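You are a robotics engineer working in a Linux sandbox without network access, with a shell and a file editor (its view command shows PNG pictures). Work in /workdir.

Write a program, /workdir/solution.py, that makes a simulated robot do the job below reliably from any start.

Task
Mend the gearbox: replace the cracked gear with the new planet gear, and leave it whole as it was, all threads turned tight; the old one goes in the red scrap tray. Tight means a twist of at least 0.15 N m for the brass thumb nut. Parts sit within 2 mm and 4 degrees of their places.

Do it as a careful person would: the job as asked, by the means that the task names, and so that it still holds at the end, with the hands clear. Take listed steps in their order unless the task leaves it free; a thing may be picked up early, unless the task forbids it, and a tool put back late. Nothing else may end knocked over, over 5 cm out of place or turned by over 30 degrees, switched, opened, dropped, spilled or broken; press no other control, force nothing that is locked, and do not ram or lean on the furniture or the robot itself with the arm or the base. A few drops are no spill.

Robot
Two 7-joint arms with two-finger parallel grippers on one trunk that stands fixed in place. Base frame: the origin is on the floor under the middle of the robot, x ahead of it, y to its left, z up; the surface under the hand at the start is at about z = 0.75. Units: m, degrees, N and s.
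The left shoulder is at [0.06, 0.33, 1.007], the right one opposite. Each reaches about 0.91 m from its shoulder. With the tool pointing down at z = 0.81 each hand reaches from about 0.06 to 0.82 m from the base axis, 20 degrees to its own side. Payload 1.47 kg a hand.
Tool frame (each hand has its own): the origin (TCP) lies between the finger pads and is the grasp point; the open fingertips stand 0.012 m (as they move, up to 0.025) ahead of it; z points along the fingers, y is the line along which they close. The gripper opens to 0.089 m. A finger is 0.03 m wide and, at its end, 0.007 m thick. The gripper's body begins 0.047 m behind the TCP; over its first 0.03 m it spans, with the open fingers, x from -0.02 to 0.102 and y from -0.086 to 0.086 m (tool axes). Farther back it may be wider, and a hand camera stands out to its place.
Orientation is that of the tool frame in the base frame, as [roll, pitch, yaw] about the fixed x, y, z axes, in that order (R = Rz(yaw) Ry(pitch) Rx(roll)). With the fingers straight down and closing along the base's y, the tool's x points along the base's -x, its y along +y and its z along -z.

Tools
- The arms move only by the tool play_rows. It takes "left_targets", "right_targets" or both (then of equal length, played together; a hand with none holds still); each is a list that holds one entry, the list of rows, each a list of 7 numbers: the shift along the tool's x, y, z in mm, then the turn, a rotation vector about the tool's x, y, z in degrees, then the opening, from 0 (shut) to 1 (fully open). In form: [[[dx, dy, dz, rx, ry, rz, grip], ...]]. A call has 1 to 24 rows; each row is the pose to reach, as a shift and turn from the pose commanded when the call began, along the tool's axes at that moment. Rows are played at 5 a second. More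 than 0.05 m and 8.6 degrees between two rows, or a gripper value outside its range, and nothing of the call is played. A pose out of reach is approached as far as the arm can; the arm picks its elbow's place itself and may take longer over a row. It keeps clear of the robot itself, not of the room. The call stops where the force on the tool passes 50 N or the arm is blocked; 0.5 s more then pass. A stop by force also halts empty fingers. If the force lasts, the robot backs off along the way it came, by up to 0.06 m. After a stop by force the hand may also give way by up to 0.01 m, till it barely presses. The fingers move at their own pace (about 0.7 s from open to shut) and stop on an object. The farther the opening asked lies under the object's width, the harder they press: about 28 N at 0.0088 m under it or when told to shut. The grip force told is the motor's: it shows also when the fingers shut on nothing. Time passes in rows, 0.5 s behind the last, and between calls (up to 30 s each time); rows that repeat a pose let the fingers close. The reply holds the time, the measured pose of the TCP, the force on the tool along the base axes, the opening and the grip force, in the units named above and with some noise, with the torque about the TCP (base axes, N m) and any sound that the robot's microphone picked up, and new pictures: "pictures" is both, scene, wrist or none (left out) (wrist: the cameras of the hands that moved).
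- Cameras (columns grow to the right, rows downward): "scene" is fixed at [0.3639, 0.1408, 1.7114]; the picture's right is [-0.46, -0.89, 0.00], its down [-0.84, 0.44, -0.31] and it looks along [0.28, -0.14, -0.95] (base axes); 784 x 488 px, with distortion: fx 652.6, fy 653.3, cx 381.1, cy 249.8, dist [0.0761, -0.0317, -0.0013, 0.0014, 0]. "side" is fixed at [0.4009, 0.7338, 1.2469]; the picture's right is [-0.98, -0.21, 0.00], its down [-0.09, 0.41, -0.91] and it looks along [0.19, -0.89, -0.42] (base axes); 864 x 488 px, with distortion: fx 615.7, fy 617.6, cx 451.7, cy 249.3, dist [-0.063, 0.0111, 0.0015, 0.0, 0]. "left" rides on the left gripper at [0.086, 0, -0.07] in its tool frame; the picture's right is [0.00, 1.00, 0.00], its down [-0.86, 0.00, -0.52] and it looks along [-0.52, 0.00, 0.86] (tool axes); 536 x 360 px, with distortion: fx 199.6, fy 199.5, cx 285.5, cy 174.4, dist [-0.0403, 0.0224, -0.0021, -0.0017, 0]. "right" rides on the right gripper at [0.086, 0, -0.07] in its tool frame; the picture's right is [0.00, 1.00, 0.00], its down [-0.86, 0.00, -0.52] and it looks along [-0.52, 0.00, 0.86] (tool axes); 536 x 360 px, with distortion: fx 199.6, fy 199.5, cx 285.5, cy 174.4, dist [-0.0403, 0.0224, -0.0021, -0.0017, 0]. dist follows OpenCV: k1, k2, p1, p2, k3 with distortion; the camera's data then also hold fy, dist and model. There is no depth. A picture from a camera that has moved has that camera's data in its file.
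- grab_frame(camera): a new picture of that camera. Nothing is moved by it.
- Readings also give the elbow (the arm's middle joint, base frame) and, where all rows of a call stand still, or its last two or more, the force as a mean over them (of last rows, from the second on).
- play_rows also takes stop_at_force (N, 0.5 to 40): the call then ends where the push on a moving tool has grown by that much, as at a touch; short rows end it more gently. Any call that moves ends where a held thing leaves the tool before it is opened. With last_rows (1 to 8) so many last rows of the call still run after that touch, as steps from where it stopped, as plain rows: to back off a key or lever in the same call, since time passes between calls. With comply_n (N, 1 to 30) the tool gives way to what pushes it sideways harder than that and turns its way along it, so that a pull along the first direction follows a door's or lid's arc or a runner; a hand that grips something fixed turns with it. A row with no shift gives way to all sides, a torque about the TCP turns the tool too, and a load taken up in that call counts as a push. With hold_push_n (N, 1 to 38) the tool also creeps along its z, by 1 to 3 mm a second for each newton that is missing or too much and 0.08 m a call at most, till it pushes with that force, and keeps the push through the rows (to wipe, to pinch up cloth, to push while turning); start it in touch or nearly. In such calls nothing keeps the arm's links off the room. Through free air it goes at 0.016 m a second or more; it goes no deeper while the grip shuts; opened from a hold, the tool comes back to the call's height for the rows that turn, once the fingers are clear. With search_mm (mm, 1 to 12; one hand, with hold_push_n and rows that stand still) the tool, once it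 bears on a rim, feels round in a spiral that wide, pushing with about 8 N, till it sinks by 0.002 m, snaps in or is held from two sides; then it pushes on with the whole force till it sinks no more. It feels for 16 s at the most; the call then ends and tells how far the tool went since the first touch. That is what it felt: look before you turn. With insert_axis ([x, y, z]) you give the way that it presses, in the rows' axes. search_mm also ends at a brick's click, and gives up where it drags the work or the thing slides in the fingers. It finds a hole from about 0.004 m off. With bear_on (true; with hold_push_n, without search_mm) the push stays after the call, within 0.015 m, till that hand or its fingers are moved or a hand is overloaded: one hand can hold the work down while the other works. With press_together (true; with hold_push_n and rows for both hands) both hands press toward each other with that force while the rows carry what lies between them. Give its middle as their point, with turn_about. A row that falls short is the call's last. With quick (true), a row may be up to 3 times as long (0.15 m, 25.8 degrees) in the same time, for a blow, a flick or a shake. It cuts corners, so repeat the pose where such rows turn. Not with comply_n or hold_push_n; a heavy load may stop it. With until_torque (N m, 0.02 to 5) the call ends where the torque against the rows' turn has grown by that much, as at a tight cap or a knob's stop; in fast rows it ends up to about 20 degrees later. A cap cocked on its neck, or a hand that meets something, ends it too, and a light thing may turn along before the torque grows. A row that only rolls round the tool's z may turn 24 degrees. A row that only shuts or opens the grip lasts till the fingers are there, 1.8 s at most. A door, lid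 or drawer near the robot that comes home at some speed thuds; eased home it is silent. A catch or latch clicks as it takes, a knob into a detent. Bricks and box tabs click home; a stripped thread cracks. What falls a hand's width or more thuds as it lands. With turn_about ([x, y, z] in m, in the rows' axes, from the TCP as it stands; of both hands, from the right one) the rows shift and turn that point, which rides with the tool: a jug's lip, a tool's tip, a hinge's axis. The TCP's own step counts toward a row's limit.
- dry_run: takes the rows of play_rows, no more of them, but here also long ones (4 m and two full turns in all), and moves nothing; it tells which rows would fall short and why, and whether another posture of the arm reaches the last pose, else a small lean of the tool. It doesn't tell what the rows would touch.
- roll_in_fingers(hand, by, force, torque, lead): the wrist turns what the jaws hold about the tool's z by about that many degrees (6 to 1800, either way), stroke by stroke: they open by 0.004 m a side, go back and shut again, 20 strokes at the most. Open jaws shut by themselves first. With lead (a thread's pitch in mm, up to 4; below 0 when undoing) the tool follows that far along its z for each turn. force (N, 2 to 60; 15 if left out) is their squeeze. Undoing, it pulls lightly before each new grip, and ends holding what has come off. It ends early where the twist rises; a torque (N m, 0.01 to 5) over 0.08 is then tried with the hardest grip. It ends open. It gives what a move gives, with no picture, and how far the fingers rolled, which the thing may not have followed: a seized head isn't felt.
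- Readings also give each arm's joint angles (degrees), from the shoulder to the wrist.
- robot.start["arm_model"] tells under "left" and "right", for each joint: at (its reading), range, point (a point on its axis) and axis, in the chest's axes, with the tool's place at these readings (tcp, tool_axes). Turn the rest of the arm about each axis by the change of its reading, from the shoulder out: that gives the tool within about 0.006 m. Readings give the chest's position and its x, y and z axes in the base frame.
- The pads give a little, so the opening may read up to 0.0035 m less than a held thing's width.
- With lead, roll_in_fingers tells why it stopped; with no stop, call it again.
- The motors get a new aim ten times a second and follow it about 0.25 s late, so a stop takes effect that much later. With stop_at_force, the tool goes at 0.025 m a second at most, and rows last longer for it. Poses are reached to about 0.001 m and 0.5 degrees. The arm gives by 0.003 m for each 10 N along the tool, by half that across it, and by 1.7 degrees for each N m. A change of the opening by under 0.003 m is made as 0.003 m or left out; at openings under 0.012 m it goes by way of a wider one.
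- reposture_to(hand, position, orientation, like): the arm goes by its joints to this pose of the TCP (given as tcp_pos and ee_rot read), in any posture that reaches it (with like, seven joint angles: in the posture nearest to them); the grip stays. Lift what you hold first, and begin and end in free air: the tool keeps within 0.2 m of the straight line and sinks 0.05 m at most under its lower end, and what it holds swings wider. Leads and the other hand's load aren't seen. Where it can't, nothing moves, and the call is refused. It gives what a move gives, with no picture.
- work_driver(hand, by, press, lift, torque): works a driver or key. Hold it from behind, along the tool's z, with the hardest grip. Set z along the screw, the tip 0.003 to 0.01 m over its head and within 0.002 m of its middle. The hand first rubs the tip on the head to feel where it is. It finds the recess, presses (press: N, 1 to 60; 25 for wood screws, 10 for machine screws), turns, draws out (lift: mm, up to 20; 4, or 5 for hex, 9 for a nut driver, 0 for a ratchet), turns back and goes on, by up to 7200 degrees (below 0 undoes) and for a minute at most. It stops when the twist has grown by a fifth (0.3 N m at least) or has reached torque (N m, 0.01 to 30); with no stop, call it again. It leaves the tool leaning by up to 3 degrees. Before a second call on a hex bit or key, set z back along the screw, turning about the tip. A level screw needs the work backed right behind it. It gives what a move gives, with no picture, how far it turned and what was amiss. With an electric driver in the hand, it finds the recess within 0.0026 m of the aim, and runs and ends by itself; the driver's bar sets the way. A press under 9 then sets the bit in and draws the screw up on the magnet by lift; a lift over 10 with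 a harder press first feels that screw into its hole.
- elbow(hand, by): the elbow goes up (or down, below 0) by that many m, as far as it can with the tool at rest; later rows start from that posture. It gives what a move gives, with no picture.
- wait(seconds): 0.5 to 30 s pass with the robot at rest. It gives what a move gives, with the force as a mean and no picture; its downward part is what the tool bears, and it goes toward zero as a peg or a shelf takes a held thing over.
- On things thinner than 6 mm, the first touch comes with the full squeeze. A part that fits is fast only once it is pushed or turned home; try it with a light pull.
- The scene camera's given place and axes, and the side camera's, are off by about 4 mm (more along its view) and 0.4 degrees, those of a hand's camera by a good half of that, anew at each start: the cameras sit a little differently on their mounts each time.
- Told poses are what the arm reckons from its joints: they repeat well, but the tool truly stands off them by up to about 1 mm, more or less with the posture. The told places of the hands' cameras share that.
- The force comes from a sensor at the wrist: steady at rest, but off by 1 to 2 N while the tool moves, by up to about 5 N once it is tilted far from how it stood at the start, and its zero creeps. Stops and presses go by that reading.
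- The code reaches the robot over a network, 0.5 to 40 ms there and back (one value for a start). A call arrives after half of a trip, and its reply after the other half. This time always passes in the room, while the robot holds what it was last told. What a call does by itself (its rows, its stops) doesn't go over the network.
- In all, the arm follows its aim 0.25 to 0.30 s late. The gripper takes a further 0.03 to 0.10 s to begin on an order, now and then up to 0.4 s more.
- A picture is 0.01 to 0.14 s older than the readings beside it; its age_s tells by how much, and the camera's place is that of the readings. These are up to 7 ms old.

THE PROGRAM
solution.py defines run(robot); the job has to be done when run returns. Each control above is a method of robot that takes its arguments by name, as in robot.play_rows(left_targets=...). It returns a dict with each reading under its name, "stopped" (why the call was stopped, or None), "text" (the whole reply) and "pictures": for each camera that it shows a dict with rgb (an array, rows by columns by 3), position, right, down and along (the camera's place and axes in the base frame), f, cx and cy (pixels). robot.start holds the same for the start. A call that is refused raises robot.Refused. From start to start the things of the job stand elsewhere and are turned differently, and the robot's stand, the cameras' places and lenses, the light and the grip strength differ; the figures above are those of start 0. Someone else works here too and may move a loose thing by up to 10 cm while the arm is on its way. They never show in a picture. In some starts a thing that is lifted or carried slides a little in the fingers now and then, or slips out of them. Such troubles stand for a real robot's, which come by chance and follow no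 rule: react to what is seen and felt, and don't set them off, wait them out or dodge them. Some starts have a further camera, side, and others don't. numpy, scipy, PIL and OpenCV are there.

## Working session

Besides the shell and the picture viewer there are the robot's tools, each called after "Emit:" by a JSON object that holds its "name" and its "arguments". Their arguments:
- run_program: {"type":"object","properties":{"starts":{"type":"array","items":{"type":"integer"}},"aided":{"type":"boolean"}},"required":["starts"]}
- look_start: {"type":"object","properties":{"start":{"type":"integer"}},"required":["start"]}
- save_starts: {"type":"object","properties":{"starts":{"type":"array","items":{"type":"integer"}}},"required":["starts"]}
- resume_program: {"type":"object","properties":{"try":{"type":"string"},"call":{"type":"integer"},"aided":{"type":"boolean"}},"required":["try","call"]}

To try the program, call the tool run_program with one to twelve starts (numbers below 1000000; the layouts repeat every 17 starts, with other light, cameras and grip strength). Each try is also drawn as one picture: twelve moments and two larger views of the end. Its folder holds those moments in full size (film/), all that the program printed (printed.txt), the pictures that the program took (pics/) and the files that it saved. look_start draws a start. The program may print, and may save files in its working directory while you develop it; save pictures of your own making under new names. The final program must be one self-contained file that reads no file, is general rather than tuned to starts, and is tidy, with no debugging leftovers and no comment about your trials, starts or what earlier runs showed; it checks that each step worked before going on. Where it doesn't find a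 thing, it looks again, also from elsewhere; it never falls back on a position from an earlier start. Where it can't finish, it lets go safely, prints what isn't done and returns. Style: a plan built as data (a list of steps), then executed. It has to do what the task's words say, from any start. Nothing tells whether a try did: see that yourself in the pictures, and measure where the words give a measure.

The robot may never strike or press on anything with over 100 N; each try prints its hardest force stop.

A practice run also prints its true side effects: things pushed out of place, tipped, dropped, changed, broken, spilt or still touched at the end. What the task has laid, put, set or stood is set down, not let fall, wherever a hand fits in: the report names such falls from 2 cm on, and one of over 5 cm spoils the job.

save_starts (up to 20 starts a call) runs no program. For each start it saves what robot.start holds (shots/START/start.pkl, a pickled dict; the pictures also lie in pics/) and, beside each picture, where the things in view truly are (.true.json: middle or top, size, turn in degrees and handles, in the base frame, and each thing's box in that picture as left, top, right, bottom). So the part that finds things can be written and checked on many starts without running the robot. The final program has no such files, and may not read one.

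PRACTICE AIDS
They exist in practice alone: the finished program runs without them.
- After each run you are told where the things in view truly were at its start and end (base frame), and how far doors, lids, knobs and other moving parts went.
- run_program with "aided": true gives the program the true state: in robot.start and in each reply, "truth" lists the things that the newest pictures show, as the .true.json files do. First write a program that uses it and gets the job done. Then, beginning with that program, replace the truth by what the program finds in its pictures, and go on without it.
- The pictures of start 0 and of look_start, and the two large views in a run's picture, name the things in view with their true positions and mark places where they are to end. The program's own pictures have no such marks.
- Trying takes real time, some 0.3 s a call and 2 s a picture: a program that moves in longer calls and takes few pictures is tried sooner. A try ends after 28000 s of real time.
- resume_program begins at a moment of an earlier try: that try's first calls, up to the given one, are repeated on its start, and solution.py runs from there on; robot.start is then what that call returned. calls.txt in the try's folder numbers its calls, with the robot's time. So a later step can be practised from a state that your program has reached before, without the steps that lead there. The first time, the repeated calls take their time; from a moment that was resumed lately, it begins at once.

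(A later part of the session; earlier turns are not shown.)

View /workdir/v/a.png

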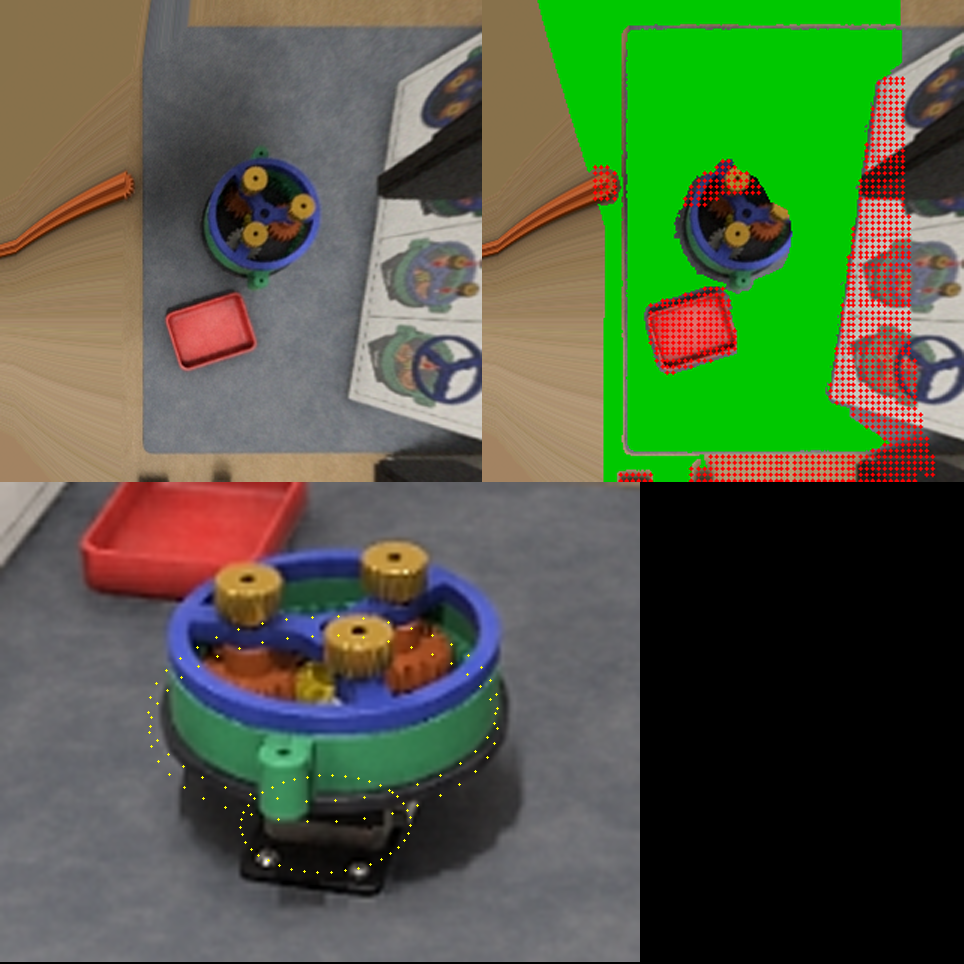

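```bash
cd /workdir && ls && wc -l src/*.py && cat src/00_head.py src/10_view.py src/20_find.py
```

```text
build.py
dev.py
e1.py
e2.py
ed.py
exp1.py
exp2.py
exp3.py
exp4.py
exp5.py
exp6.py
exp7.py
explib.py
inject.py
mounts8.pkl
pics
runs
shots
solution.py
src
src_v1
start0
summ.py
surveys.py
t_a.py
t_b.py
t_c.py
t_cal.py
t_col.py
t_gear.py
t_room.py
t_teeth.py
tools.py
v
x1.py
x_data.py
   31 src/00_head.py
  130 src/10_view.py
   61 src/20_find.py
  179 src/30_parts.py
  233 src/40_arm.py
  242 src/50_bench.py
  363 src/60_steps.py
   53 src/70_plan.py
   78 src/90_dev.py
 1370 total
"""Mend the planetary gearbox: swap its cracked gear for the new one and close it up again.

The job is the list that `make_plan` builds; `run` works through it. Lengths are in metres, angles in degrees.
"""
from collections import namedtuple

import cv2
import numpy as np
from scipy.optimize import least_squares
from scipy.spatial.transform import Rotation

# The parts. Heights in the gearbox are counted from the surface that it stands on.
BENCH_Z = 0.752
PLATE_RADIUS, PLATE_TOP = 0.060, 0.049
RING_RADIUS, RING_INNER, RING_TOP, EAR_CIRCLE, EAR_RADIUS = 0.056, 0.047, 0.069, 0.065, 0.009
SUN_RADIUS, SUN_HUB = 0.014, 0.007
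STUD_CIRCLE, STUD_RADIUS, STUD_TOP, PIN_RADIUS, PIN_TOP = 0.030, 0.0025, 0.083, 0.004, 0.070
GEAR_RADIUS, GEAR_TEETH, TEETH_HEIGHT, GEAR_HEIGHT = 0.020, 18, 0.009, 0.020
HUB_RADIUS, BORE_RADIUS = 0.00885, 0.0042
COVER_HEIGHT, COVER_TOP, COVER_INNER, COVER_HOLE = 0.008, 0.078, 0.048, 0.0028
BOSS_WIDTH, SPOKE_WIDTH = 0.0168, 0.011
NUT_RADIUS, NUT_HEIGHT, NUT_HOLE, NUT_TOP, THREAD_PITCH = 0.0114, 0.015, 0.0022, 0.093, 0.0008
TRAY_SIZE, TRAY_HEIGHT, TRAY_FLOOR = (0.100, 0.075), 0.022, 0.003

# Paints: hue, its spread, and the least saturation.
BLUE, GREEN, RED, ORANGE, BRASS = (232, 25, 0.22), (145, 35, 0.25), (3, 8, 0.45), (19, 8, 0.40), (43, 9, 0.52)

TWIST = 0.2     # N m to which the nuts are tightened

UP = np.array([0.0, 0.0, 1.0])

# ---------------------------------------------------------------- pictures

def unit(degrees):
    """The level unit vector at that heading."""
    a = np.radians(degrees)
    return np.array([np.cos(a), np.sin(a), 0.0])


def spokes(count):
    """Level unit vectors at even steps round the circle."""
    angles = np.arange(count) * 2 * np.pi / count
    return np.stack([np.cos(angles), np.sin(angles), np.zeros(count)], -1)


def heading(v):
    return float(np.degrees(np.arctan2(v[1], v[0])))


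def wrap(angle, period=360.0):
    return (angle + period / 2) % period - period / 2


def apart(a, b):
    """Distance between two points as seen from above."""
    return float(np.hypot(a[0] - b[0], a[1] - b[1]))


def at(point, z):
    return np.array([point[0], point[1], z], float)


def at_height(points, z):
    return points * [1, 1, 0] + UP * z


def without_cast(rgb):
    """The picture with its grey things made neutral."""
    high, low = rgb.max(-1), rgb.min(-1)
    grey = rgb[(high - low < 0.25 * high) & (high > 40) & (high < 240)]
    if len(grey) < 1000:
        return rgb
    cast = np.median(grey / grey.mean(-1, keepdims=True), 0)
    return (rgb / cast).clip(0, 255).astype(np.float32)


def painted(rgb, paint):
    """How well each pixel fits the paint, from 0 to 1."""
    hue, spread, least = paint
    h, s, v = cv2.split(cv2.cvtColor(rgb / 255, cv2.COLOR_RGB2HSV))
    return (2 * (1.25 - abs(wrap(h - hue)) / spread)).clip(0, 1) * (10 * (s - least)).clip(0, 1) * (v > 0.07)


def brightness(rgb):
    return np.log(rgb.mean(-1) + 8)


class View:
    """A picture with its camera; `mount` corrects the camera's told place and axes."""

    def __init__(self, picture, mount=None):
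        self.picture = picture
        self.rgb = without_cast(np.asarray(picture["rgb"], np.float32))
        self.focal = np.array([picture["f"], picture.get("fy", picture["f"])], float)
        self.middle = np.array([picture["cx"], picture["cy"]], float)
        self.dist = np.array(picture.get("dist", np.zeros(5)), float)
        self.told_place = np.array(picture["position"], float)
        self.told_axes = np.array([picture[k] for k in ("right", "down", "along")], float).T
        self.remount(np.zeros(6) if mount is None else mount)

    def remount(self, mount):
        self.place = self.told_place + self.told_axes @ mount[:3]
        self.axes = self.told_axes @ Rotation.from_rotvec(mount[3:]).as_matrix()

    def project(self, points):
        q = (np.asarray(points, float) - self.place) @ self.axes
        depth = np.maximum(q[..., 2], 1e-4)
        x, y = np.clip(q[..., 0] / depth, -2, 2), np.clip(q[..., 1] / depth, -2, 2)
        k1, k2, p1, p2, k3 = self.dist
        r2 = x * x + y * y
        radial = 1 + r2 * (k1 + r2 * (k2 + r2 * k3))
        u = x * radial + 2 * p1 * x * y + p2 * (r2 + 2 * x * x)
        v = y * radial + p1 * (r2 + 2 * y * y) + 2 * p2 * x * y
        return np.stack([u, v], -1) * self.focal + self.middle

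    def sample(self, points):
        """Colours at a 2-D array of points in space, and which of them are in the picture."""
        uv = self.project(points).astype(np.float32)
        rows, cols = self.rgb.shape[:2]
        seen = (uv[..., 0] > 1) & (uv[..., 0] < cols - 2) & (uv[..., 1] > 1) & (uv[..., 1] < rows - 2)
        colours = cv2.remap(self.rgb, uv[..., 0], uv[..., 1], cv2.INTER_CUBIC, borderMode=cv2.BORDER_REPLICATE)
        return np.clip(colours, 0, 255), seen

    def plan(self, centre, half, step):
        """The level plane through `centre`, redrawn as from straight above."""
        return Plan(self, np.asarray(centre, float), half, step)

    def around(self, centre, radii, count=72):
        """Colours on level circles about `centre`: one row for each heading."""
        return self.sample(centre + spokes(count)[:, None] * np.asarray(radii)[None, :, None])


class Plan:
    """A top view: columns run along x, rows along y."""

    def __init__(self, view, centre, half, step):
        ticks = np.arange(-round(half / step), round(half / step) + 1) * step
        self.step = step
        self.points = centre + np.stack([*np.meshgrid(ticks, ticks), np.zeros((len(ticks),) * 2)], -1)
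        self.rgb, self.seen = view.sample(self.points)

    def kernel(self, reach):
        """Coordinates of a square filter that reaches so far from its middle."""
        ticks = np.arange(-np.ceil(reach / self.step), np.ceil(reach / self.step) + 1) * self.step
        return np.meshgrid(ticks, ticks)

    def mean(self, image, mask):
        return cv2.filter2D(image.astype(np.float32), -1, (mask / mask.sum()).astype(np.float32))

    def band(self, image, inner, outer):
        """Mean of `image` over a ring about each point."""
        r = np.hypot(*self.kernel(outer))
        return self.mean(image, (r >= inner) & (r <= outer))

    def peaks(self, score, least, spacing, most=8):
        score, found = np.where(self.seen, score, -np.inf), []
        while len(found) < most and score.max() > least:
            index = np.unravel_index(np.argmax(score), score.shape)
            found.append(self.points[index].copy())
            score[np.linalg.norm(self.points - found[-1], axis=-1) < spacing] = -np.inf
        return found

# ---------------------------------------------------------------- measuring in a picture

def find_hole(view, guess, radius, reach, face, rim=2.0):
    """The middle of a dark round hole in a level face, within `reach` of `guess`; None if there is none.

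    `face` tells how well colours fit that face, which reaches `rim` times as far out as the hole.
    """
    plan = view.plan(guess, reach + (rim + 0.5) * radius, radius / 10)
    light = brightness(plan.rgb)
    x, y = plan.kernel(rim * radius)
    r, bearing = np.hypot(x, y), np.arctan2(y, x)
    border = (r > 1.25 * radius) & (r < rim * radius)
    sides = [plan.mean(light, border & (np.cos(bearing - a) > 0.7)) for a in np.arange(6) * np.pi / 3]
    darker = np.sort(sides, 0)[:3].mean(0) - plan.band(light, 0, 0.8 * radius)
    darker *= (plan.mean(face(plan.rgb), border) > 0.5) & (np.linalg.norm(plan.points - guess, axis=-1) < reach)
    for middle in plan.peaks(darker, 0.2, 1.0, most=1):
        return fit_edge(view, middle, radius)
    return None


def fit_edge(view, centre, radius):
    """The middle of the circle of about that radius along which the brightness rises outward."""
    radii, count = radius * np.linspace(0.4, 1.6, 25), 48
    for _ in range(3):
        rise = np.diff(view.around(centre, radii, count)[0].mean(-1), axis=1).clip(0) ** 2 + 1e-9
        edge = rise @ (radii[1:] + radii[:-1]) / 2 / rise.sum(1)
        weight = np.sqrt(rise.sum(1) / np.median(rise.sum(1))).clip(0, 1)
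        fit = least_squares(lambda q: weight * (spokes(count)[:, :2] @ q[:2] + q[2] - edge / radius), [0, 0, 1],
                            loss="soft_l1", f_scale=0.05)
        centre = centre + [*fit.x[:2] * radius, 0]
    return centre


def ripple(values, order, weight=1.0):
    """Heading and strength of the pattern that repeats `order` times in values taken round a circle."""
    weight = weight * np.ones(len(values))
    turns = np.exp(2j * np.pi * order * np.arange(len(values)) / len(values))
    wave = np.average((values - np.average(values, weights=weight)) * turns, weights=weight)
    return float(np.degrees(np.angle(wave)) / order), float(abs(wave))


def studs_of(centre, turn, scale=1.0):
    return [centre + scale * STUD_CIRCLE * unit(turn + 120 * k) for k in range(3)]


def calibrate(sightings, top, turn, height_doubt):
    """Fit a hand camera's mount and the gearbox's place to the nuts' holes, seen from several sides.

    `sightings` holds (view, number of the nut, pixel). Returns the mount, the point amid the nuts' tops,
    the first nut's heading and the worst miss in pixels.
    """
    def misses(q):
        studs, pixels = studs_of(q[6:9], q[9]), []
        for view, k, seen in sightings:
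            view.remount(q[:6])
            pixels.append((view.project(studs[k]) - seen) / 0.3)
        return np.concatenate([*pixels, q[:3] / 0.003, q[3:6] / np.radians(0.25), [(q[8] - top[2]) / height_doubt]])

    fit = least_squares(misses, [*np.zeros(6), *top, turn], x_scale=[0.001] * 9 + [1.0])
    return fit.x[:6], fit.x[6:9], float(fit.x[9]), 0.3 * abs(fit.fun[:-7]).max()
```

```bash
cd /workdir && cat src/30_parts.py src/40_arm.py
```

```text
# ---------------------------------------------------------------- the parts

def disc(centre, radius, inner=0.0):
    """Points that cover a level disc or ring."""
    rings = np.linspace(radius, inner, int((radius - inner) / 0.005) + 2)
    return centre + np.vstack([r * spokes(int(r * 2000) + 1) for r in rings])


class Part:
    """A loose part: `place` is the middle of its underside, `turn` the heading of a tooth, spoke or long side.

    `hints` gives places where a wide picture may show it; `measure` gives place and turn from a close one.
    """
    radius = height = width = opening = 0.0
    ledge = 0.0         # height of what lies under the fingertips beside the grip
    clearance = 0.002   # how far the fingertips stay above that
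    grip_circle = 0.0   # how far from its middle it is gripped

    def __init__(self, name):
        self.name, self.place, self.turn = name, None, 0.0
        self.fitted = False     # in its place in the gearbox
        self.astray = False     # fallen, so that it may lie anywhere and anyhow
        self.swing = 35.0       # the roll of the wrist with which it is best picked up

    def outline(self):
        return disc(self.place + UP * self.height, self.radius)

    def grips(self):
        """Each way to take the part: the hand's yaw, the point under the fingertips, and how much worse it is."""
        return [(yaw, self.place, 0) for yaw in range(0, 360, 10)]

    def measure_held(self, view, place, turn):
        """Place and turn of the part in the hand, given where it is thought to be."""
        return self.measure(view, place, 0.007)

    def hints(self, view, centre, half):
        plan = view.plan(centre + UP * 0.7 * self.height, half, 0.002)
        colour = self.colour(plan.rgb) * plan.seen
        score = plan.band(colour, 0.3 * self.radius, 0.8 * self.radius) - plan.band(
            colour, self.radius + 0.008, self.radius + 0.014)
        return [at(point, centre[2]) for point in plan.peaks(score, 0.3, 1.8 * self.radius)]


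class Nut(Part):
    radius, height, width, opening = NUT_RADIUS, NUT_HEIGHT, 2 * NUT_RADIUS, 0.40
    clearance = 0.0035

    @staticmethod
    def colour(rgb):
        """Brass, or the glare of its polished face."""
        return np.maximum(painted(rgb, BRASS), ((rgb[..., :2].min(-1) - 200) / 25).clip(0, 1))

    def measure(self, view, guess, reach):
        hole = find_hole(view, guess + UP * self.height, NUT_HOLE, reach, self.colour, rim=3.0)
        return None if hole is None else (hole - UP * self.height, 0.0)


class Gear(Part):
    radius, height, width, opening, ledge = GEAR_RADIUS, GEAR_HEIGHT, 2 * HUB_RADIUS, 0.33, TEETH_HEIGHT
    PITCH = 360 / GEAR_TEETH

    def __init__(self, name, cracked=False):
        super().__init__(name)
        self.cracked = cracked
        self.mesh = 0.0         # angle from the hand's yaw to a tooth that the gearbox wants
        self.set_back = 0.003   # the hub is held off the fingers' middle, so that they clear the ring gear

    def colour(self, rgb):
        if not self.cracked:
            return painted(rgb, ORANGE)
        low, high = rgb.min(-1), rgb.max(-1)
        return (low > 0.65 * high) * (low / np.percentile(low, 40).clip(15) - 1).clip(0, 1) ** 0.5

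    def face(self, rgb):
        return 1.0 * (rgb.min(-1) > 0.6 * rgb.max(-1)) if self.cracked else painted(rgb, (16, 14, 0.3))

    def teeth(self, view, place):
        """Heading of a tooth, from the gear's outline; in a slanting view, from the side that faces the camera."""
        edges = [view.around(place + UP * z, np.linspace(0.0178, 0.0192, 4), 8 * GEAR_TEETH)[0] for z in (0, TEETH_HEIGHT)]
        tooth = np.min([((rgb[..., 0] - rgb[..., 1]) / (rgb[..., 0] + 25)).clip(0).mean(1) for rgb in edges], 0)
        slanting = apart(view.place, place) > 0.4 * (view.place[2] - place[2])
        off = abs(wrap(np.arange(len(tooth)) * 360 / len(tooth) - heading(view.place - place)))
        return ripple(tooth, GEAR_TEETH, (1 - off / 40).clip(0) if slanting else 1.0)[0]

    def measure(self, view, guess, reach):
        bore = find_hole(view, guess + UP * self.height, BORE_RADIUS, reach, self.face, rim=1.9)
        return None if bore is None else (bore - UP * self.height, self.teeth(view, bore - UP * self.height))

    def grips(self):
        yaws = self.turn - self.mesh + self.PITCH * np.arange(GEAR_TEETH)
        return [(yaw, self.place - more * self.set_back * unit(yaw), 2 * (more - 1)) for yaw in yaws for more in (1, 2.5)]

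    def outline(self):
        return np.vstack([disc(self.place + UP * self.ledge, self.radius), disc(self.place + UP * self.height, HUB_RADIUS)])


class Cover(Part):
    radius, height, width, opening = RING_RADIUS, COVER_HEIGHT, BOSS_WIDTH, 0.30
    grip_circle = 0.026

    @staticmethod
    def colour(rgb):
        return painted(rgb, BLUE)

    def hints(self, view, centre, half, step=0.002):
        plan = view.plan(centre + UP * self.height, half + 0.075, step)
        blue = self.colour(plan.rgb) * plan.seen
        score = plan.band(blue, COVER_INNER, self.radius) - plan.band(blue, 0.064, 0.072) - 0.4 * plan.band(blue, 0.016, 0.04)
        score *= np.linalg.norm(plan.points - at(centre, plan.points[0, 0, 2]), axis=-1) < 1.42 * half
        return [at(point, centre[2]) for point in plan.peaks(score, 0.3, 0.1)]

    def measure(self, view, guess, reach):
        for place in self.hints(view, guess, reach, 0.001)[:1]:
            top = place + UP * self.height
            blue = self.colour(view.around(top, np.linspace(0.016, 0.042, 8))[0]).mean(1)
            turn = self.turn + wrap(ripple(blue, 3)[0] - self.turn, 120)
            return self.by_holes(view, place, turn) or (place, turn)
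        return None

    def measure_held(self, view, place, turn):
        return self.by_holes(view, place, turn)

    def by_holes(self, view, place, turn):
        """Place and turn from the holes for the studs, or None if fewer than two of them show."""
        wanted = np.array(studs_of(place + UP * self.height, turn))
        holes = [find_hole(view, point, COVER_HOLE, 0.005, self.colour, rim=2.6) for point in wanted]
        pairs = [(k, hole) for k, hole in enumerate(holes) if hole is not None]
        if len(pairs) < 2:
            return None
        fit = least_squares(lambda q: np.concatenate([(studs_of(at(q, 0), q[2])[k] - hole)[:2] * 1000 for k, hole in pairs]),
                            [*place[:2], turn], x_scale=[0.001, 0.001, 1])
        return (at(fit.x, place[2]), float(fit.x[2])) if abs(fit.fun).max() < 0.8 else None

    def grips(self):
        return [(yaw, self.place + self.grip_circle * unit(yaw), 0) for yaw in self.turn + np.array([0, 120, 240])]

    def outline(self):
        top = self.place + UP * self.height
        return np.vstack([disc(top, self.radius, COVER_INNER), *[disc(boss, BOSS_WIDTH / 2) for boss in studs_of(top, self.turn)],
                          *[disc(knot, SPOKE_WIDTH / 2) for f in (0.2, 0.5, 1.4) for knot in studs_of(top, self.turn, f)]])


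class Tray(Part):
    radius, height = np.hypot(*TRAY_SIZE) / 2, TRAY_HEIGHT

    def patches(self, view, centre, half):
        """The red patches of a picture: middle, heading of the long side, and the lengths of the sides."""
        plan = view.plan(centre + UP * self.height, half, 0.002)
        red = ((painted(plan.rgb, RED) > 0.5) & plan.seen).astype(np.uint8)
        outlines = cv2.findContours(cv2.morphologyEx(red, cv2.MORPH_OPEN, np.ones((3, 3))), cv2.RETR_EXTERNAL,
                                    cv2.CHAIN_APPROX_SIMPLE)[0]
        for outline in sorted(outlines, key=cv2.contourArea, reverse=True):
            if cv2.contourArea(outline) * plan.step ** 2 > 0.2 * np.prod(TRAY_SIZE):
                middle, sides, angle = cv2.minAreaRect(outline)
                middle = at(plan.points[0, 0, :2] + np.array(middle) * plan.step, centre[2])
                yield middle, angle + 90 * (sides[1] > sides[0]), (np.sort(sides)[::-1] + 1) * plan.step

    def hints(self, view, centre, half):
        return [middle for middle, _, _ in self.patches(view, centre, half)]

    def measure(self, view, guess, reach):
        for middle, turn, sides in self.patches(view, guess, reach + 0.09):
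            if abs(sides - TRAY_SIZE).max() < 0.012:
                return middle, turn
        return None

    def holds(self, view, part):
        """Whether the tray's floor shows a patch that is not red, as large as that part."""
        plan = view.plan(self.place + UP * 0.01, self.radius, 0.001)
        x, y = (abs((plan.points - self.place) @ unit(self.turn + a)) for a in (0, 90))
        inside = (x < TRAY_SIZE[0] / 2 - 0.004) & (y < TRAY_SIZE[1] / 2 - 0.004) & plan.seen
        pale = (plan.rgb.min(-1) > 0.6 * plan.rgb.max(-1)) & (plan.rgb.min(-1) > 1.5 * np.median(plan.rgb.min(-1)[inside]))
        return (pale & inside).sum() * plan.step ** 2 > 0.3 * np.pi * part.radius ** 2

    def outline(self):
        long, short = TRAY_SIZE[0] / 2 * unit(self.turn), TRAY_SIZE[1] / 2 * unit(self.turn + 90)
        rim = [side * a + f * b for a, b in ((long, short), (short, long)) for side in (-1, 1) for f in np.linspace(-1, 1, 15)]
        return self.place + UP * self.height + np.array(rim)

# ---------------------------------------------------------------- one arm

class Halt(Exception):
    """The job cannot go on."""


    """A step went wrong in a way that another attempt may mend."""


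def pointing_down(yaw, lean=0.0):
    """Tool axes with the fingers down and the camera behind them, looking along `yaw`; `lean` tips them ahead."""
    return Rotation.from_euler("xyz", [180, lean, 180 + yaw], degrees=True)


def hand_gaps(points, tip, yaw, lean, opening):
    """How far each point is from the hand, which is taken as a few boxes that reach upward without end."""
    x, y, z = pointing_down(yaw, lean).inv().apply(points - tip).T
    jaw = opening * Arm.STROKE / 2
    boxes = [(-0.015, 0.015, jaw + 0.008, 0.0), (-0.015, 0.015, jaw + 0.018, 0.017), (-0.018, 0.018, jaw + 0.035, 0.04),
             (-0.02, 0.02, jaw + 0.05, 0.058), (-0.065, 0.07, 0.045, 0.1), (0.068, 0.105, 0.018, 0.072)]
    return np.min([np.linalg.norm([np.maximum(back - x, x - front).clip(0), (abs(y) - side).clip(0), (z + low).clip(0)], axis=0)
                   for back, front, side, low in boxes], axis=0)


class Arm:
    """Moves are given for the point between the fingertips, with the hand's yaw and lean."""
    STROKE, TIP = 0.0888, 0.025
    LINKS, WRIST_OFFSET, WRIST_HEIGHT = 0.649, 0.076, 0.272

    def __init__(self, robot, name, readings):
        self.robot, self.name, self.readings = robot, name, readings
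        self.side = 1 if name == "left" else -1
        self.shoulder = np.array([0.06, 0.33 * self.side, 1.007])
        self.mount = np.zeros(6)
        self.opening, self.parked = 1.0, False
        self.held, self.span, self.offset, self.lag = None, 0.0, np.zeros(3), 0.0
        self.aim = (self.read("tcp_pos"), self.axes)    # the commanded pose, from which rows are counted

    # what it reads

    def read(self, what):
        return np.array(self.readings[f"{self.name}_{what}"], float)

    @property
    def axes(self):
        return Rotation.from_euler("xyz", self.read("ee_rot"), degrees=True)

    @property
    def tip(self):
        return self.read("tcp_pos") + self.axes.apply([0, 0, self.TIP])

    @property
    def lean(self):
        return float(self.read("ee_rot")[1])

    @property
    def yaw(self):
        """The hand's yaw, counted on through the wrist's whole range."""
        rough = self.yaw_at(self.tip, self.read("joint angles")[6] + 180)
        return float(rough + wrap(self.read("ee_rot")[2] - 180 - rough))

    @property
    def width(self):
        return float(self.read("gripper_width"))

    @property
    def lowest(self):
        """Height of the fingers' lowest edge; they draw back a little as they open or shut."""
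        drawn_back = np.interp(self.width, [0, 0.013, 0.023, 0.036, 0.053, 0.089], [0.7, 0, 0, 0.6, 2.8, 12.8]) / 1000
        return self.tip[2] + drawn_back - 0.015 * abs(np.sin(np.radians(self.lean)))

    # where it can go

    def yaw_at(self, point, swing):
        """The yaw at which the wrist is rolled `swing` degrees into its range of a little under one turn."""
        return heading(point - self.shoulder) + self.side * swing

    def swing(self, point, yaw):
        return (self.side * (yaw - heading(point - self.shoulder))) % 360

    def spans(self, point, yaw, lean, spare):
        """Whether the arm is long enough for a pose, with so much to spare."""
        along = pointing_down(yaw, lean).apply([0, 0, 1])
        wrist = point - self.WRIST_HEIGHT * along - self.shoulder
        return np.hypot(wrist @ along, np.linalg.norm(np.cross(wrist, along)) - self.WRIST_OFFSET) < self.LINKS - spare

    def reaches(self, point, yaw, lean=0.0):
        return self.spans(point, yaw, lean, 0.004) and 12 <= self.swing(point, yaw) <= 348

    def within_reach(self, point, yaw, lean=0.0, spare=0.004):
        """The point itself, or the nearest one toward the shoulder for which the arm is long enough."""
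        nearer = (point - d * unit(heading(point - self.shoulder)) for d in np.arange(0, 0.5, 0.002))
        return next((p for p in nearer if self.spans(p, yaw, lean, spare)), point)

    # moving

    def play(self, rows, **options):
        """Play rows, and return the reply. Raises Again if the part in the hand is lost on the way."""
        reply = self.robot.play_rows(**{f"{self.name}_targets": [[[*map(float, row), self.opening] for row in rows]]}, **options)
        self.readings.update(reply)
        self.parked = False
        place, axes = self.aim
        self.aim = (place + axes.apply(np.array(rows[-1][:3]) / 1000), axes * Rotation.from_rotvec(rows[-1][3:], degrees=True))
        if reply["stopped"] or "hold_push_n" in options or np.linalg.norm(self.read("tcp_pos") - self.aim[0]) > 0.005:
            self.follow(1.0)
        elif np.linalg.norm(self.read("force")) < 1.5:
            self.follow(0.15)
        if self.held and self.width < min(0.006, self.span / 2):
            part, self.held = self.held, None
            part.astray = not part.fitted
            raise Again(f"{part.name} slipped out of the fingers")
        return reply

    def follow(self, share):
        """Draw the reckoning of the commanded pose toward the measured one."""
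        place, axes = self.aim
        self.aim = (place + share * (self.read("tcp_pos") - place), axes * (axes.inv() * self.axes) ** share)

    def move(self, point, yaw=None, lean=None, step=0.03, **options):
        """Go straight to a pose, as far as the arm's length allows. Returns why the move was stopped, or None."""
        yaw = self.yaw if yaw is None else self.yaw_at(point, self.swing(point, yaw))
        first = np.array([*self.tip, self.yaw, self.lean])
        last = np.array([*point, yaw, self.lean if lean is None else lean])
        count = int(max(np.linalg.norm((last - first)[:3]) / step, np.linalg.norm((last - first)[3:]) / 7.5)) + 1
        for leg in np.array_split(np.linspace(first, last, count + 1)[1:], (count - 1) // 24 + 1):
            tcp, back, rows = self.aim[0], self.aim[1].inv(), []
            for pose in leg:
                axes, tip = pointing_down(*pose[3:]), self.within_reach(pose[:3], *pose[3:], spare=0.001)
                shift = back.apply(tip - axes.apply([0, 0, self.TIP]) - tcp)
                rows.append([*1000 * shift, *(back * axes).as_rotvec(degrees=True)])
            stopped = self.play(rows, **options)["stopped"]
            if stopped or np.linalg.norm(self.tip - tip) > 0.01:
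                return stopped or "it fell short"
        return None

    def spin(self, by, rise=0.0, step=24.0, **options):
        """Roll about the fingers' axis, anticlockwise as seen from above."""
        count = int(np.ceil(abs(by) / step))
        return self.play([[0, 0, -1000 * rise * f, 0, 0, -by * f] for f in np.arange(1, count + 1) / count], **options)["stopped"]

    def travel(self, point, yaw, lean=0.0):
        """Go through free air to a pose above the work: up first, and with long rolls made near the robot."""
        if self.tip[2] < point[2] - 0.003:
            self.rise(point[2])
        point = self.within_reach(point, yaw, lean)
        roll = self.yaw_at(point, self.swing(point, yaw)) - self.yaw
        spare = np.sign(roll) * (abs(roll) - 45) if abs(roll) > 60 and max(abs(lean), abs(self.lean)) < 2 else 0
        late = spare if point[0] < self.tip[0] else 0
        if spare and not late:
            self.spin(spare)
        stopped = self.move(point, yaw - late, lean)
        if late and not stopped:
            stopped = self.spin(late) or self.move(point, yaw, lean)
        if stopped:
            raise Again(f"the {self.name} hand did not get where it was sent")

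    def rise(self, height, **options):
        """Go straight up out of the work, then in toward the shoulder if the arm is too short for more."""
        tip, yaw, lean = self.tip, self.yaw, self.lean
        top = self.within_reach(at(tip, height), yaw, lean)
        if apart(top, tip) > 0 and height > tip[2] + 0.03:
            self.move(tip + UP * 0.025, **options)
        return self.move(top, **options)

    def lower(self, point, yaw, lean=0.0):
        """Come down to a pose, ready to stop at anything in the way."""
        for stage in ([point + UP * 0.02] if apart(point, self.tip) > 0.004 and self.tip[2] > point[2] + 0.03 else []) + [point]:
            if self.move(stage, yaw, lean, step=0.01, stop_at_force=6):
                raise Again(f"something was in the way of the {self.name} hand")

    def touch(self, point, yaw, lean=0.0, force=2.5):
        """Feel down toward a pose; tells whether something was met."""
        return bool(self.move(point, yaw, lean, step=0.001, stop_at_force=force))

    def grip(self, opening):
        self.opening = opening
        self.play([np.zeros(6)])

    def look(self):
        """A picture from the hand's camera, once the arm is at rest."""
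        reply = self.play([np.zeros(6)] * 2, pictures="wrist")
        return View(reply["pictures"][self.name], self.mount)

    def glance(self):
        """A picture without waiting, good for what the hand holds."""
        return View(self.robot.grab_frame(camera=self.name)["pictures"][self.name], self.mount)

    def tuck_elbow(self):
        """Swing the elbow in toward the trunk, away from whatever stands beside the robot."""
        self.readings.update(self.robot.reposture_to(
            hand=self.name, position=self.read("tcp_pos").tolist(), orientation=self.read("ee_rot").tolist(),
            like=[-15.0, -20.0, 30.0, 115.0, 10.0, 80.0, -160.0]))
        self.follow(1.0)

    def park(self):
        """Stand by, high up in front of the shoulder."""
        if not self.parked:
            spot = self.shoulder + [0.32, -0.04 * self.side, 0.11]
            if self.tip[2] < BENCH_Z + 0.2:
                self.rise(BENCH_Z + 0.22)
            if self.swing(self.tip, self.yaw) > 90:
                self.spin(self.yaw_at(self.tip, 45) - self.yaw)
            self.move(spot, self.yaw_at(spot, 35), 0)
            self.parked = True

    # the part in the hand

    def seize(self, part):
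        """Shut the fingers on a part, and check by their width that it is between them."""
        self.grip(0.0)
        if not -0.004 < self.width - part.width < 0.002:
            self.grip(part.opening)
            raise Again(f"the fingers did not get hold of {part.name}")
        self.held, self.span = part, self.width
        self.note_grasp(part.place, part.turn)

    def note_grasp(self, place, turn):
        self.offset, self.lag = self.axes.inv().apply(place - self.tip), turn - self.yaw

    def grasp(self):
        """Place and turn of the part in the hand."""
        return self.tip + self.axes.apply(self.offset), self.yaw + self.lag

    def tip_for(self, place, yaw, lean=0.0):
        """Where the fingertips are when the part in the hand is at `place`."""
        return place - pointing_down(yaw, lean).apply(self.offset)

    def release(self):
        part, self.held = self.held, None
        part.place, part.turn = self.grasp()
        self.grip(part.opening)
```

```bash
cd /workdir && cat src/50_bench.py
```

```text
# ---------------------------------------------------------------- the bench and what stands on it

Grip = namedtuple("Grip", "cost arm tip yaw lean")
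LEANS = (0, 5, 10, 15)


class Workshop:
    """Both arms and all that is known about the gearbox, the loose parts and the room around them."""
    MAP_HALF, MAP_STEP = 0.32, 0.002

    def __init__(self, robot):
        self.robot = robot
        readings = dict(robot.start)
        self.arms = [Arm(robot, name, readings) for name in ("left", "right")]
        self.main = self.arms[0]
        self.centre = None          # on the bench, under the middle of the gearbox
        self.turn = self.ears = 0.0
        self.gap = None             # number of the pin whose gear is cracked
        self.nuts = [Nut(f"the {which} nut") for which in ("first", "second", "third")]
        self.cover, self.tray = Cover("the cover"), Tray("the scrap tray")
        self.new_gear, self.old_gear = Gear("the new gear"), Gear("the cracked gear", cracked=True)
        self.parts = [*self.nuts, self.cover, self.tray, self.new_gear, self.old_gear]
        self.grid = self.bare = self.clutter = None
        self.kept = {}              # bench places set aside for parts

    def stud(self, number, height):
        return studs_of(self.centre + UP * height, self.turn)[number]

    @property
    def ceiling(self):
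        """Height at which the fingertips, and what they hold, pass over everything."""
        return self.centre[2] + NUT_TOP + 0.02

    def use(self, arm):
        for other in self.arms:
            if other is not arm:
                other.park()
        return arm

    def fixed_view(self):
        return View(self.robot.grab_frame(camera="scene")["pictures"]["scene"])

    # room for the hand

    def obstacles(self, but=None):
        """Points on top of the gearbox and of all parts but one."""
        plate, teeth, hubs = (self.centre + UP * z for z in (PLATE_TOP, PLATE_TOP + TEETH_HEIGHT, RING_TOP))
        points = [disc(plate, PLATE_RADIUS), disc(hubs, RING_RADIUS, RING_INNER), disc(teeth, SUN_RADIUS), disc(hubs, SUN_HUB)]
        points += [disc(hubs + side * EAR_CIRCLE * unit(self.ears), EAR_RADIUS) for side in (-1, 1)]
        for k in range(3):
            points += [disc(self.stud(k, STUD_TOP), STUD_RADIUS), disc(self.stud(k, PIN_TOP), PIN_RADIUS)]
            if k != self.gap:
                points += [disc(studs_of(teeth, self.turn)[k], GEAR_RADIUS), disc(self.stud(k, RING_TOP), HUB_RADIUS)]
        return np.vstack(points + [p.outline() for p in self.parts if p.place is not None and p is not but])

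    def hidden(self, eye, points):
        """Which points the gearbox hides from a camera at `eye`."""
        behind = False
        for height in np.linspace(PLATE_TOP - 0.008, COVER_TOP, 4):
            share = (eye[2] - self.centre[2] - height) / (eye[2] - points[..., 2:])
            behind |= np.linalg.norm((eye + share * (points - eye) - self.centre)[..., :2], axis=-1) < PLATE_RADIUS + 0.004
        return behind

    def pose_cost(self, arm, tip, yaw, lean, opening, obstacles):
        """How awkward a pose down among the parts is; infinite if the hand cannot take it."""
        if not (arm.reaches(tip, yaw, lean) and arm.reaches(tip + UP * 0.025, yaw, lean)):
            return np.inf
        gap = hand_gaps(obstacles, tip, yaw, lean, opening).min()
        if gap < 0.001:
            return np.inf
        near = self.clutter[np.linalg.norm((self.clutter - tip)[:, :2], axis=1) < 0.14]
        crowded = (hand_gaps(near, tip, yaw, lean, opening) < 0.01).sum() if len(near) else 0
        return 2000 * max(0.012 - gap, 0) + 0.5 * crowded

    def best_grip(self, arm, part, lean):
        """The cheapest way for this arm to get down to a part with this lean, or None."""
        obstacles, grips = self.obstacles(but=part), []
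        for yaw, tip, cost in part.grips():
            cost += lean + self.pose_cost(arm, tip + UP * part.ledge, yaw, lean, part.opening, obstacles)
            cost += abs(arm.swing(tip, yaw) - (arm.swing(arm.tip, arm.yaw) if arm.held else part.swing)) / 50
            cost += 4 * self.hidden(at(tip - 0.066 * unit(yaw), self.ceiling + 0.095), tip - 0.02 * unit(yaw))
            grips.append(Grip(cost, arm, tip, yaw, lean))
        return min((grip for grip in grips if grip.cost < np.inf), key=lambda grip: grip.cost, default=None)

    def any_grip(self, part):
        """A level grip of the main hand if there is one, else the cheapest of all, or None."""
        others = (self.best_grip(arm, part, lean) for arm in self.arms for lean in LEANS)
        return self.best_grip(self.main, part, 0) or min(filter(None, others), key=lambda grip: grip.cost, default=None)

    def free_spot(self, part, arms, near):
        """A bare place close to `near` where each of the arms can put the part down and take it up."""
        room = cv2.distanceTransform(self.bare.astype(np.uint8), cv2.DIST_L2, 5) * self.MAP_STEP
        spots = self.grid[::5, ::5][room[::5, ::5] > part.radius + 0.006]
        others = [(p.place, p.radius) for p in self.parts if p is not part and p.place is not None and not p.fitted]
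        others += [(place, p.radius) for p, place in self.kept.items() if p is not part]
        for margin in (0.03, 0.015):
            for spot in sorted(spots, key=lambda s: apart(s, near)):
                if all(apart(spot, place) > radius + part.radius + margin
                       for place, radius in others + [(self.centre, PLATE_RADIUS + 0.015)]):
                    if all(self.easy(arm, part, spot) for arm in arms):
                        return spot
        raise Halt(f"there is no room to put {part.name} down")

    def easy(self, arm, part, spot):
        """Whether the arm has room to spare for taking the part up from that spot."""
        yaw = arm.yaw_at(spot, 30)
        tip = spot + UP * part.ledge + part.grip_circle * unit(yaw)
        return (arm.reaches(at(tip + 0.02 * unit(yaw), self.ceiling), yaw)
                and self.pose_cost(arm, tip, yaw, 0, part.opening, self.obstacles(but=part)) < 1)

    # looking

    def overviews(self, arm):
        """Pictures of the bench from high up, from one side of the gearbox after another."""
        for ahead, across in [(-0.1, 0.11), (-0.1, -0.11), (0.03, 0.0), (0.03, 0.16), (0.0, -0.2), (-0.22, 0.0)]:
            under = self.centre + [ahead, across * arm.side, 0.22]
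            yaw = arm.yaw_at(under, 30)
            self.use(arm).opening = 1.0
            arm.travel(under + 0.086 * unit(yaw), yaw)
            yield arm.look()

    def map_bench(self, views):
        """Find the bare bench: the wide patches without edges that reach the robot's side of the gearbox."""
        seen = self.bare = False
        for view in views:
            plan = view.plan(self.centre, self.MAP_HALF, self.MAP_STEP)
            ray = (plan.points - view.place) @ view.axes
            clear = plan.seen & (ray[..., 1] < 0.17 * ray[..., 2]) & ~self.hidden(view.place, plan.points)
            light = np.log(cv2.GaussianBlur(plan.rgb, (0, 0), 1.0) + 15)
            smooth = clear & (cv2.morphologyEx(light, cv2.MORPH_GRADIENT, np.ones((3, 3))).max(-1) < 0.11)
            _, labels, stats, _ = cv2.connectedComponentsWithStats(smooth.astype(np.uint8), connectivity=4)
            wide = (stats[:, cv2.CC_STAT_AREA] > 0.008 / self.MAP_STEP ** 2) & (stats[:, cv2.CC_STAT_LEFT] < 0.6 * len(labels))
            self.grid, self.bare, seen = plan.points, self.bare | (smooth & wide[labels]), seen | clear
        specks = cv2.morphologyEx((seen & ~self.bare).astype(np.uint8), cv2.MORPH_OPEN, np.ones((9, 9)))
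        self.clutter = at_height(self.grid[::4, ::4][specks[::4, ::4] > 0], self.centre[2] + 0.1)

    def hints(self, part, view):
        """Places on the bench where a picture may show the part, other than those of its like."""
        taken = [p.place for p in self.parts if type(p) is type(part) and p is not part and p.place is not None]
        return [hint for hint in part.hints(view, self.centre, 0.35)
                if np.linalg.norm((self.grid[self.bare] - hint)[:, :2], axis=1).min() < 0.06
                and not self.hidden(view.place, hint + UP * part.height) and all(apart(hint, p) > 0.015 for p in taken)]

    def hover(self, grip):
        """Hold the hand's camera over a grip, and take a picture."""
        arm = self.use(grip.arm)
        arm.travel(at(grip.tip + 0.02 * unit(grip.yaw), self.ceiling), grip.yaw, grip.lean)
        return arm.look()

    def look_closely(self, part, guess):
        """Measure a part near a guess, with the hand that would take it. Returns the picture and whether it was there."""
        known, part.place = part.place, at(guess, self.centre[2])
        nearest = min(self.arms, key=lambda arm: apart(arm.shoulder, guess))
        grip = self.any_grip(part) or Grip(0, nearest, part.place, nearest.yaw_at(guess, 30), 0)
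        grip.arm.opening = max(part.opening, 0.4)
        view = self.hover(grip)
        found = part.measure(view, part.place, 0.018)
        part.place, part.turn = found or (known, part.turn)
        return view, found is not None

    def locate(self, part):
        """Find a loose part afresh: where it was last, else wherever a wider picture hints at it. Returns a close picture."""
        last, tried = part.place, []
        first, found = self.look_closely(part, last)
        if found:
            return first

        def pictures():
            yield first
            yield from self.overviews(self.main)
            self.use(None)
            yield self.fixed_view()

        for view in pictures():
            for hint in sorted(self.hints(part, view), key=lambda h: apart(h, last)):
                if all(apart(hint, other) > 0.015 for other in tried):
                    tried.append(hint)
                    close, found = self.look_closely(part, hint)
                    if found:
                        return close
        raise Halt(f"{part.name} is nowhere to be seen")

    # handling parts on the bench

    def passing_height(self, arm):
        """Height of the fingertips at which the part in the hand just clears the gearbox."""
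        hanging = 2 * arm.held.radius if arm.held.astray else max(arm.tip[2] - arm.grasp()[0][2], 0.004)
        return self.obstacles(but=arm.held)[:, 2].max() + 0.005 + hanging

    def take(self, part, grip):
        """Take a part off the bench: feel for what lies beside the grip, and shut the fingers just above that."""
        _, arm, tip, yaw, lean = grip
        ledge = tip + UP * (part.ledge + 0.015 * np.sin(np.radians(lean)))
        self.use(arm).opening = part.opening
        arm.travel(at(ledge, self.ceiling), yaw, lean)
        arm.lower(ledge + UP * 0.005, yaw, lean)
        if arm.touch(ledge - UP * 0.006, yaw, lean):
            part.place = at(part.place, arm.lowest - part.ledge)
            ledge = at(ledge, arm.tip[2])
        arm.move(ledge + UP * part.clearance, yaw, lean)
        arm.seize(part)

    def set_down(self, arm, place):
        """Stand the part in the hand at a place, with a yaw that leaves the hand room and needs little roll."""
        part, lean = arm.held, round(arm.lean / 5) * 5
        obstacles, swing = self.obstacles(but=part), arm.swing(arm.tip, arm.yaw)
        costs = {yaw: self.pose_cost(arm, arm.tip_for(place, yaw, lean), yaw, lean, part.opening, obstacles)
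                 for yaw in range(0, 360, 5)}
        yaw = min(costs, key=lambda yaw: costs[yaw] + abs(arm.swing(place, yaw) - swing) / 30)
        if costs[yaw] == np.inf:
            raise Again(f"the {arm.name} hand has no room to put {part.name} down")
        tip = arm.tip_for(place, yaw, lean)
        arm.travel(at(tip, self.passing_height(arm)), yaw, lean)
        if costs[yaw] < 8:
            arm.move(tip + UP * 0.03, yaw, lean)
        arm.lower(tip + UP * 0.004, yaw, lean)
        if not arm.touch(tip - UP * 0.008, yaw, lean):
            raise Again(f"{part.name} met nothing to stand on")
        arm.release()
        arm.rise(self.ceiling)

    def put_aside(self, arm, arms=None):
        """Put the part in the hand on a free place nearby that all of `arms` reach."""
        part = arm.held
        near = self.kept.pop(part, None)
        if near is None:
            near = self.centre + 0.08 * unit(heading(arm.tip - self.centre)) + [-0.05, 0, 0]
        self.set_down(arm, self.free_spot(part, arms or [self.main], near))

    def fetch(self, part):
        """Get a loose part into the main hand, held level; what lies too far off is first brought nearer."""
        for _ in range(3):
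            self.locate(part)
            grip = self.any_grip(part)
            if grip is None:
                raise Halt(f"no hand can get at {part.name}")
            self.take(part, grip)
            if grip.arm is self.main and grip.lean == 0:
                return
            self.put_aside(grip.arm, [self.main, grip.arm])
        raise Again(f"{part.name} stays out of reach")
```

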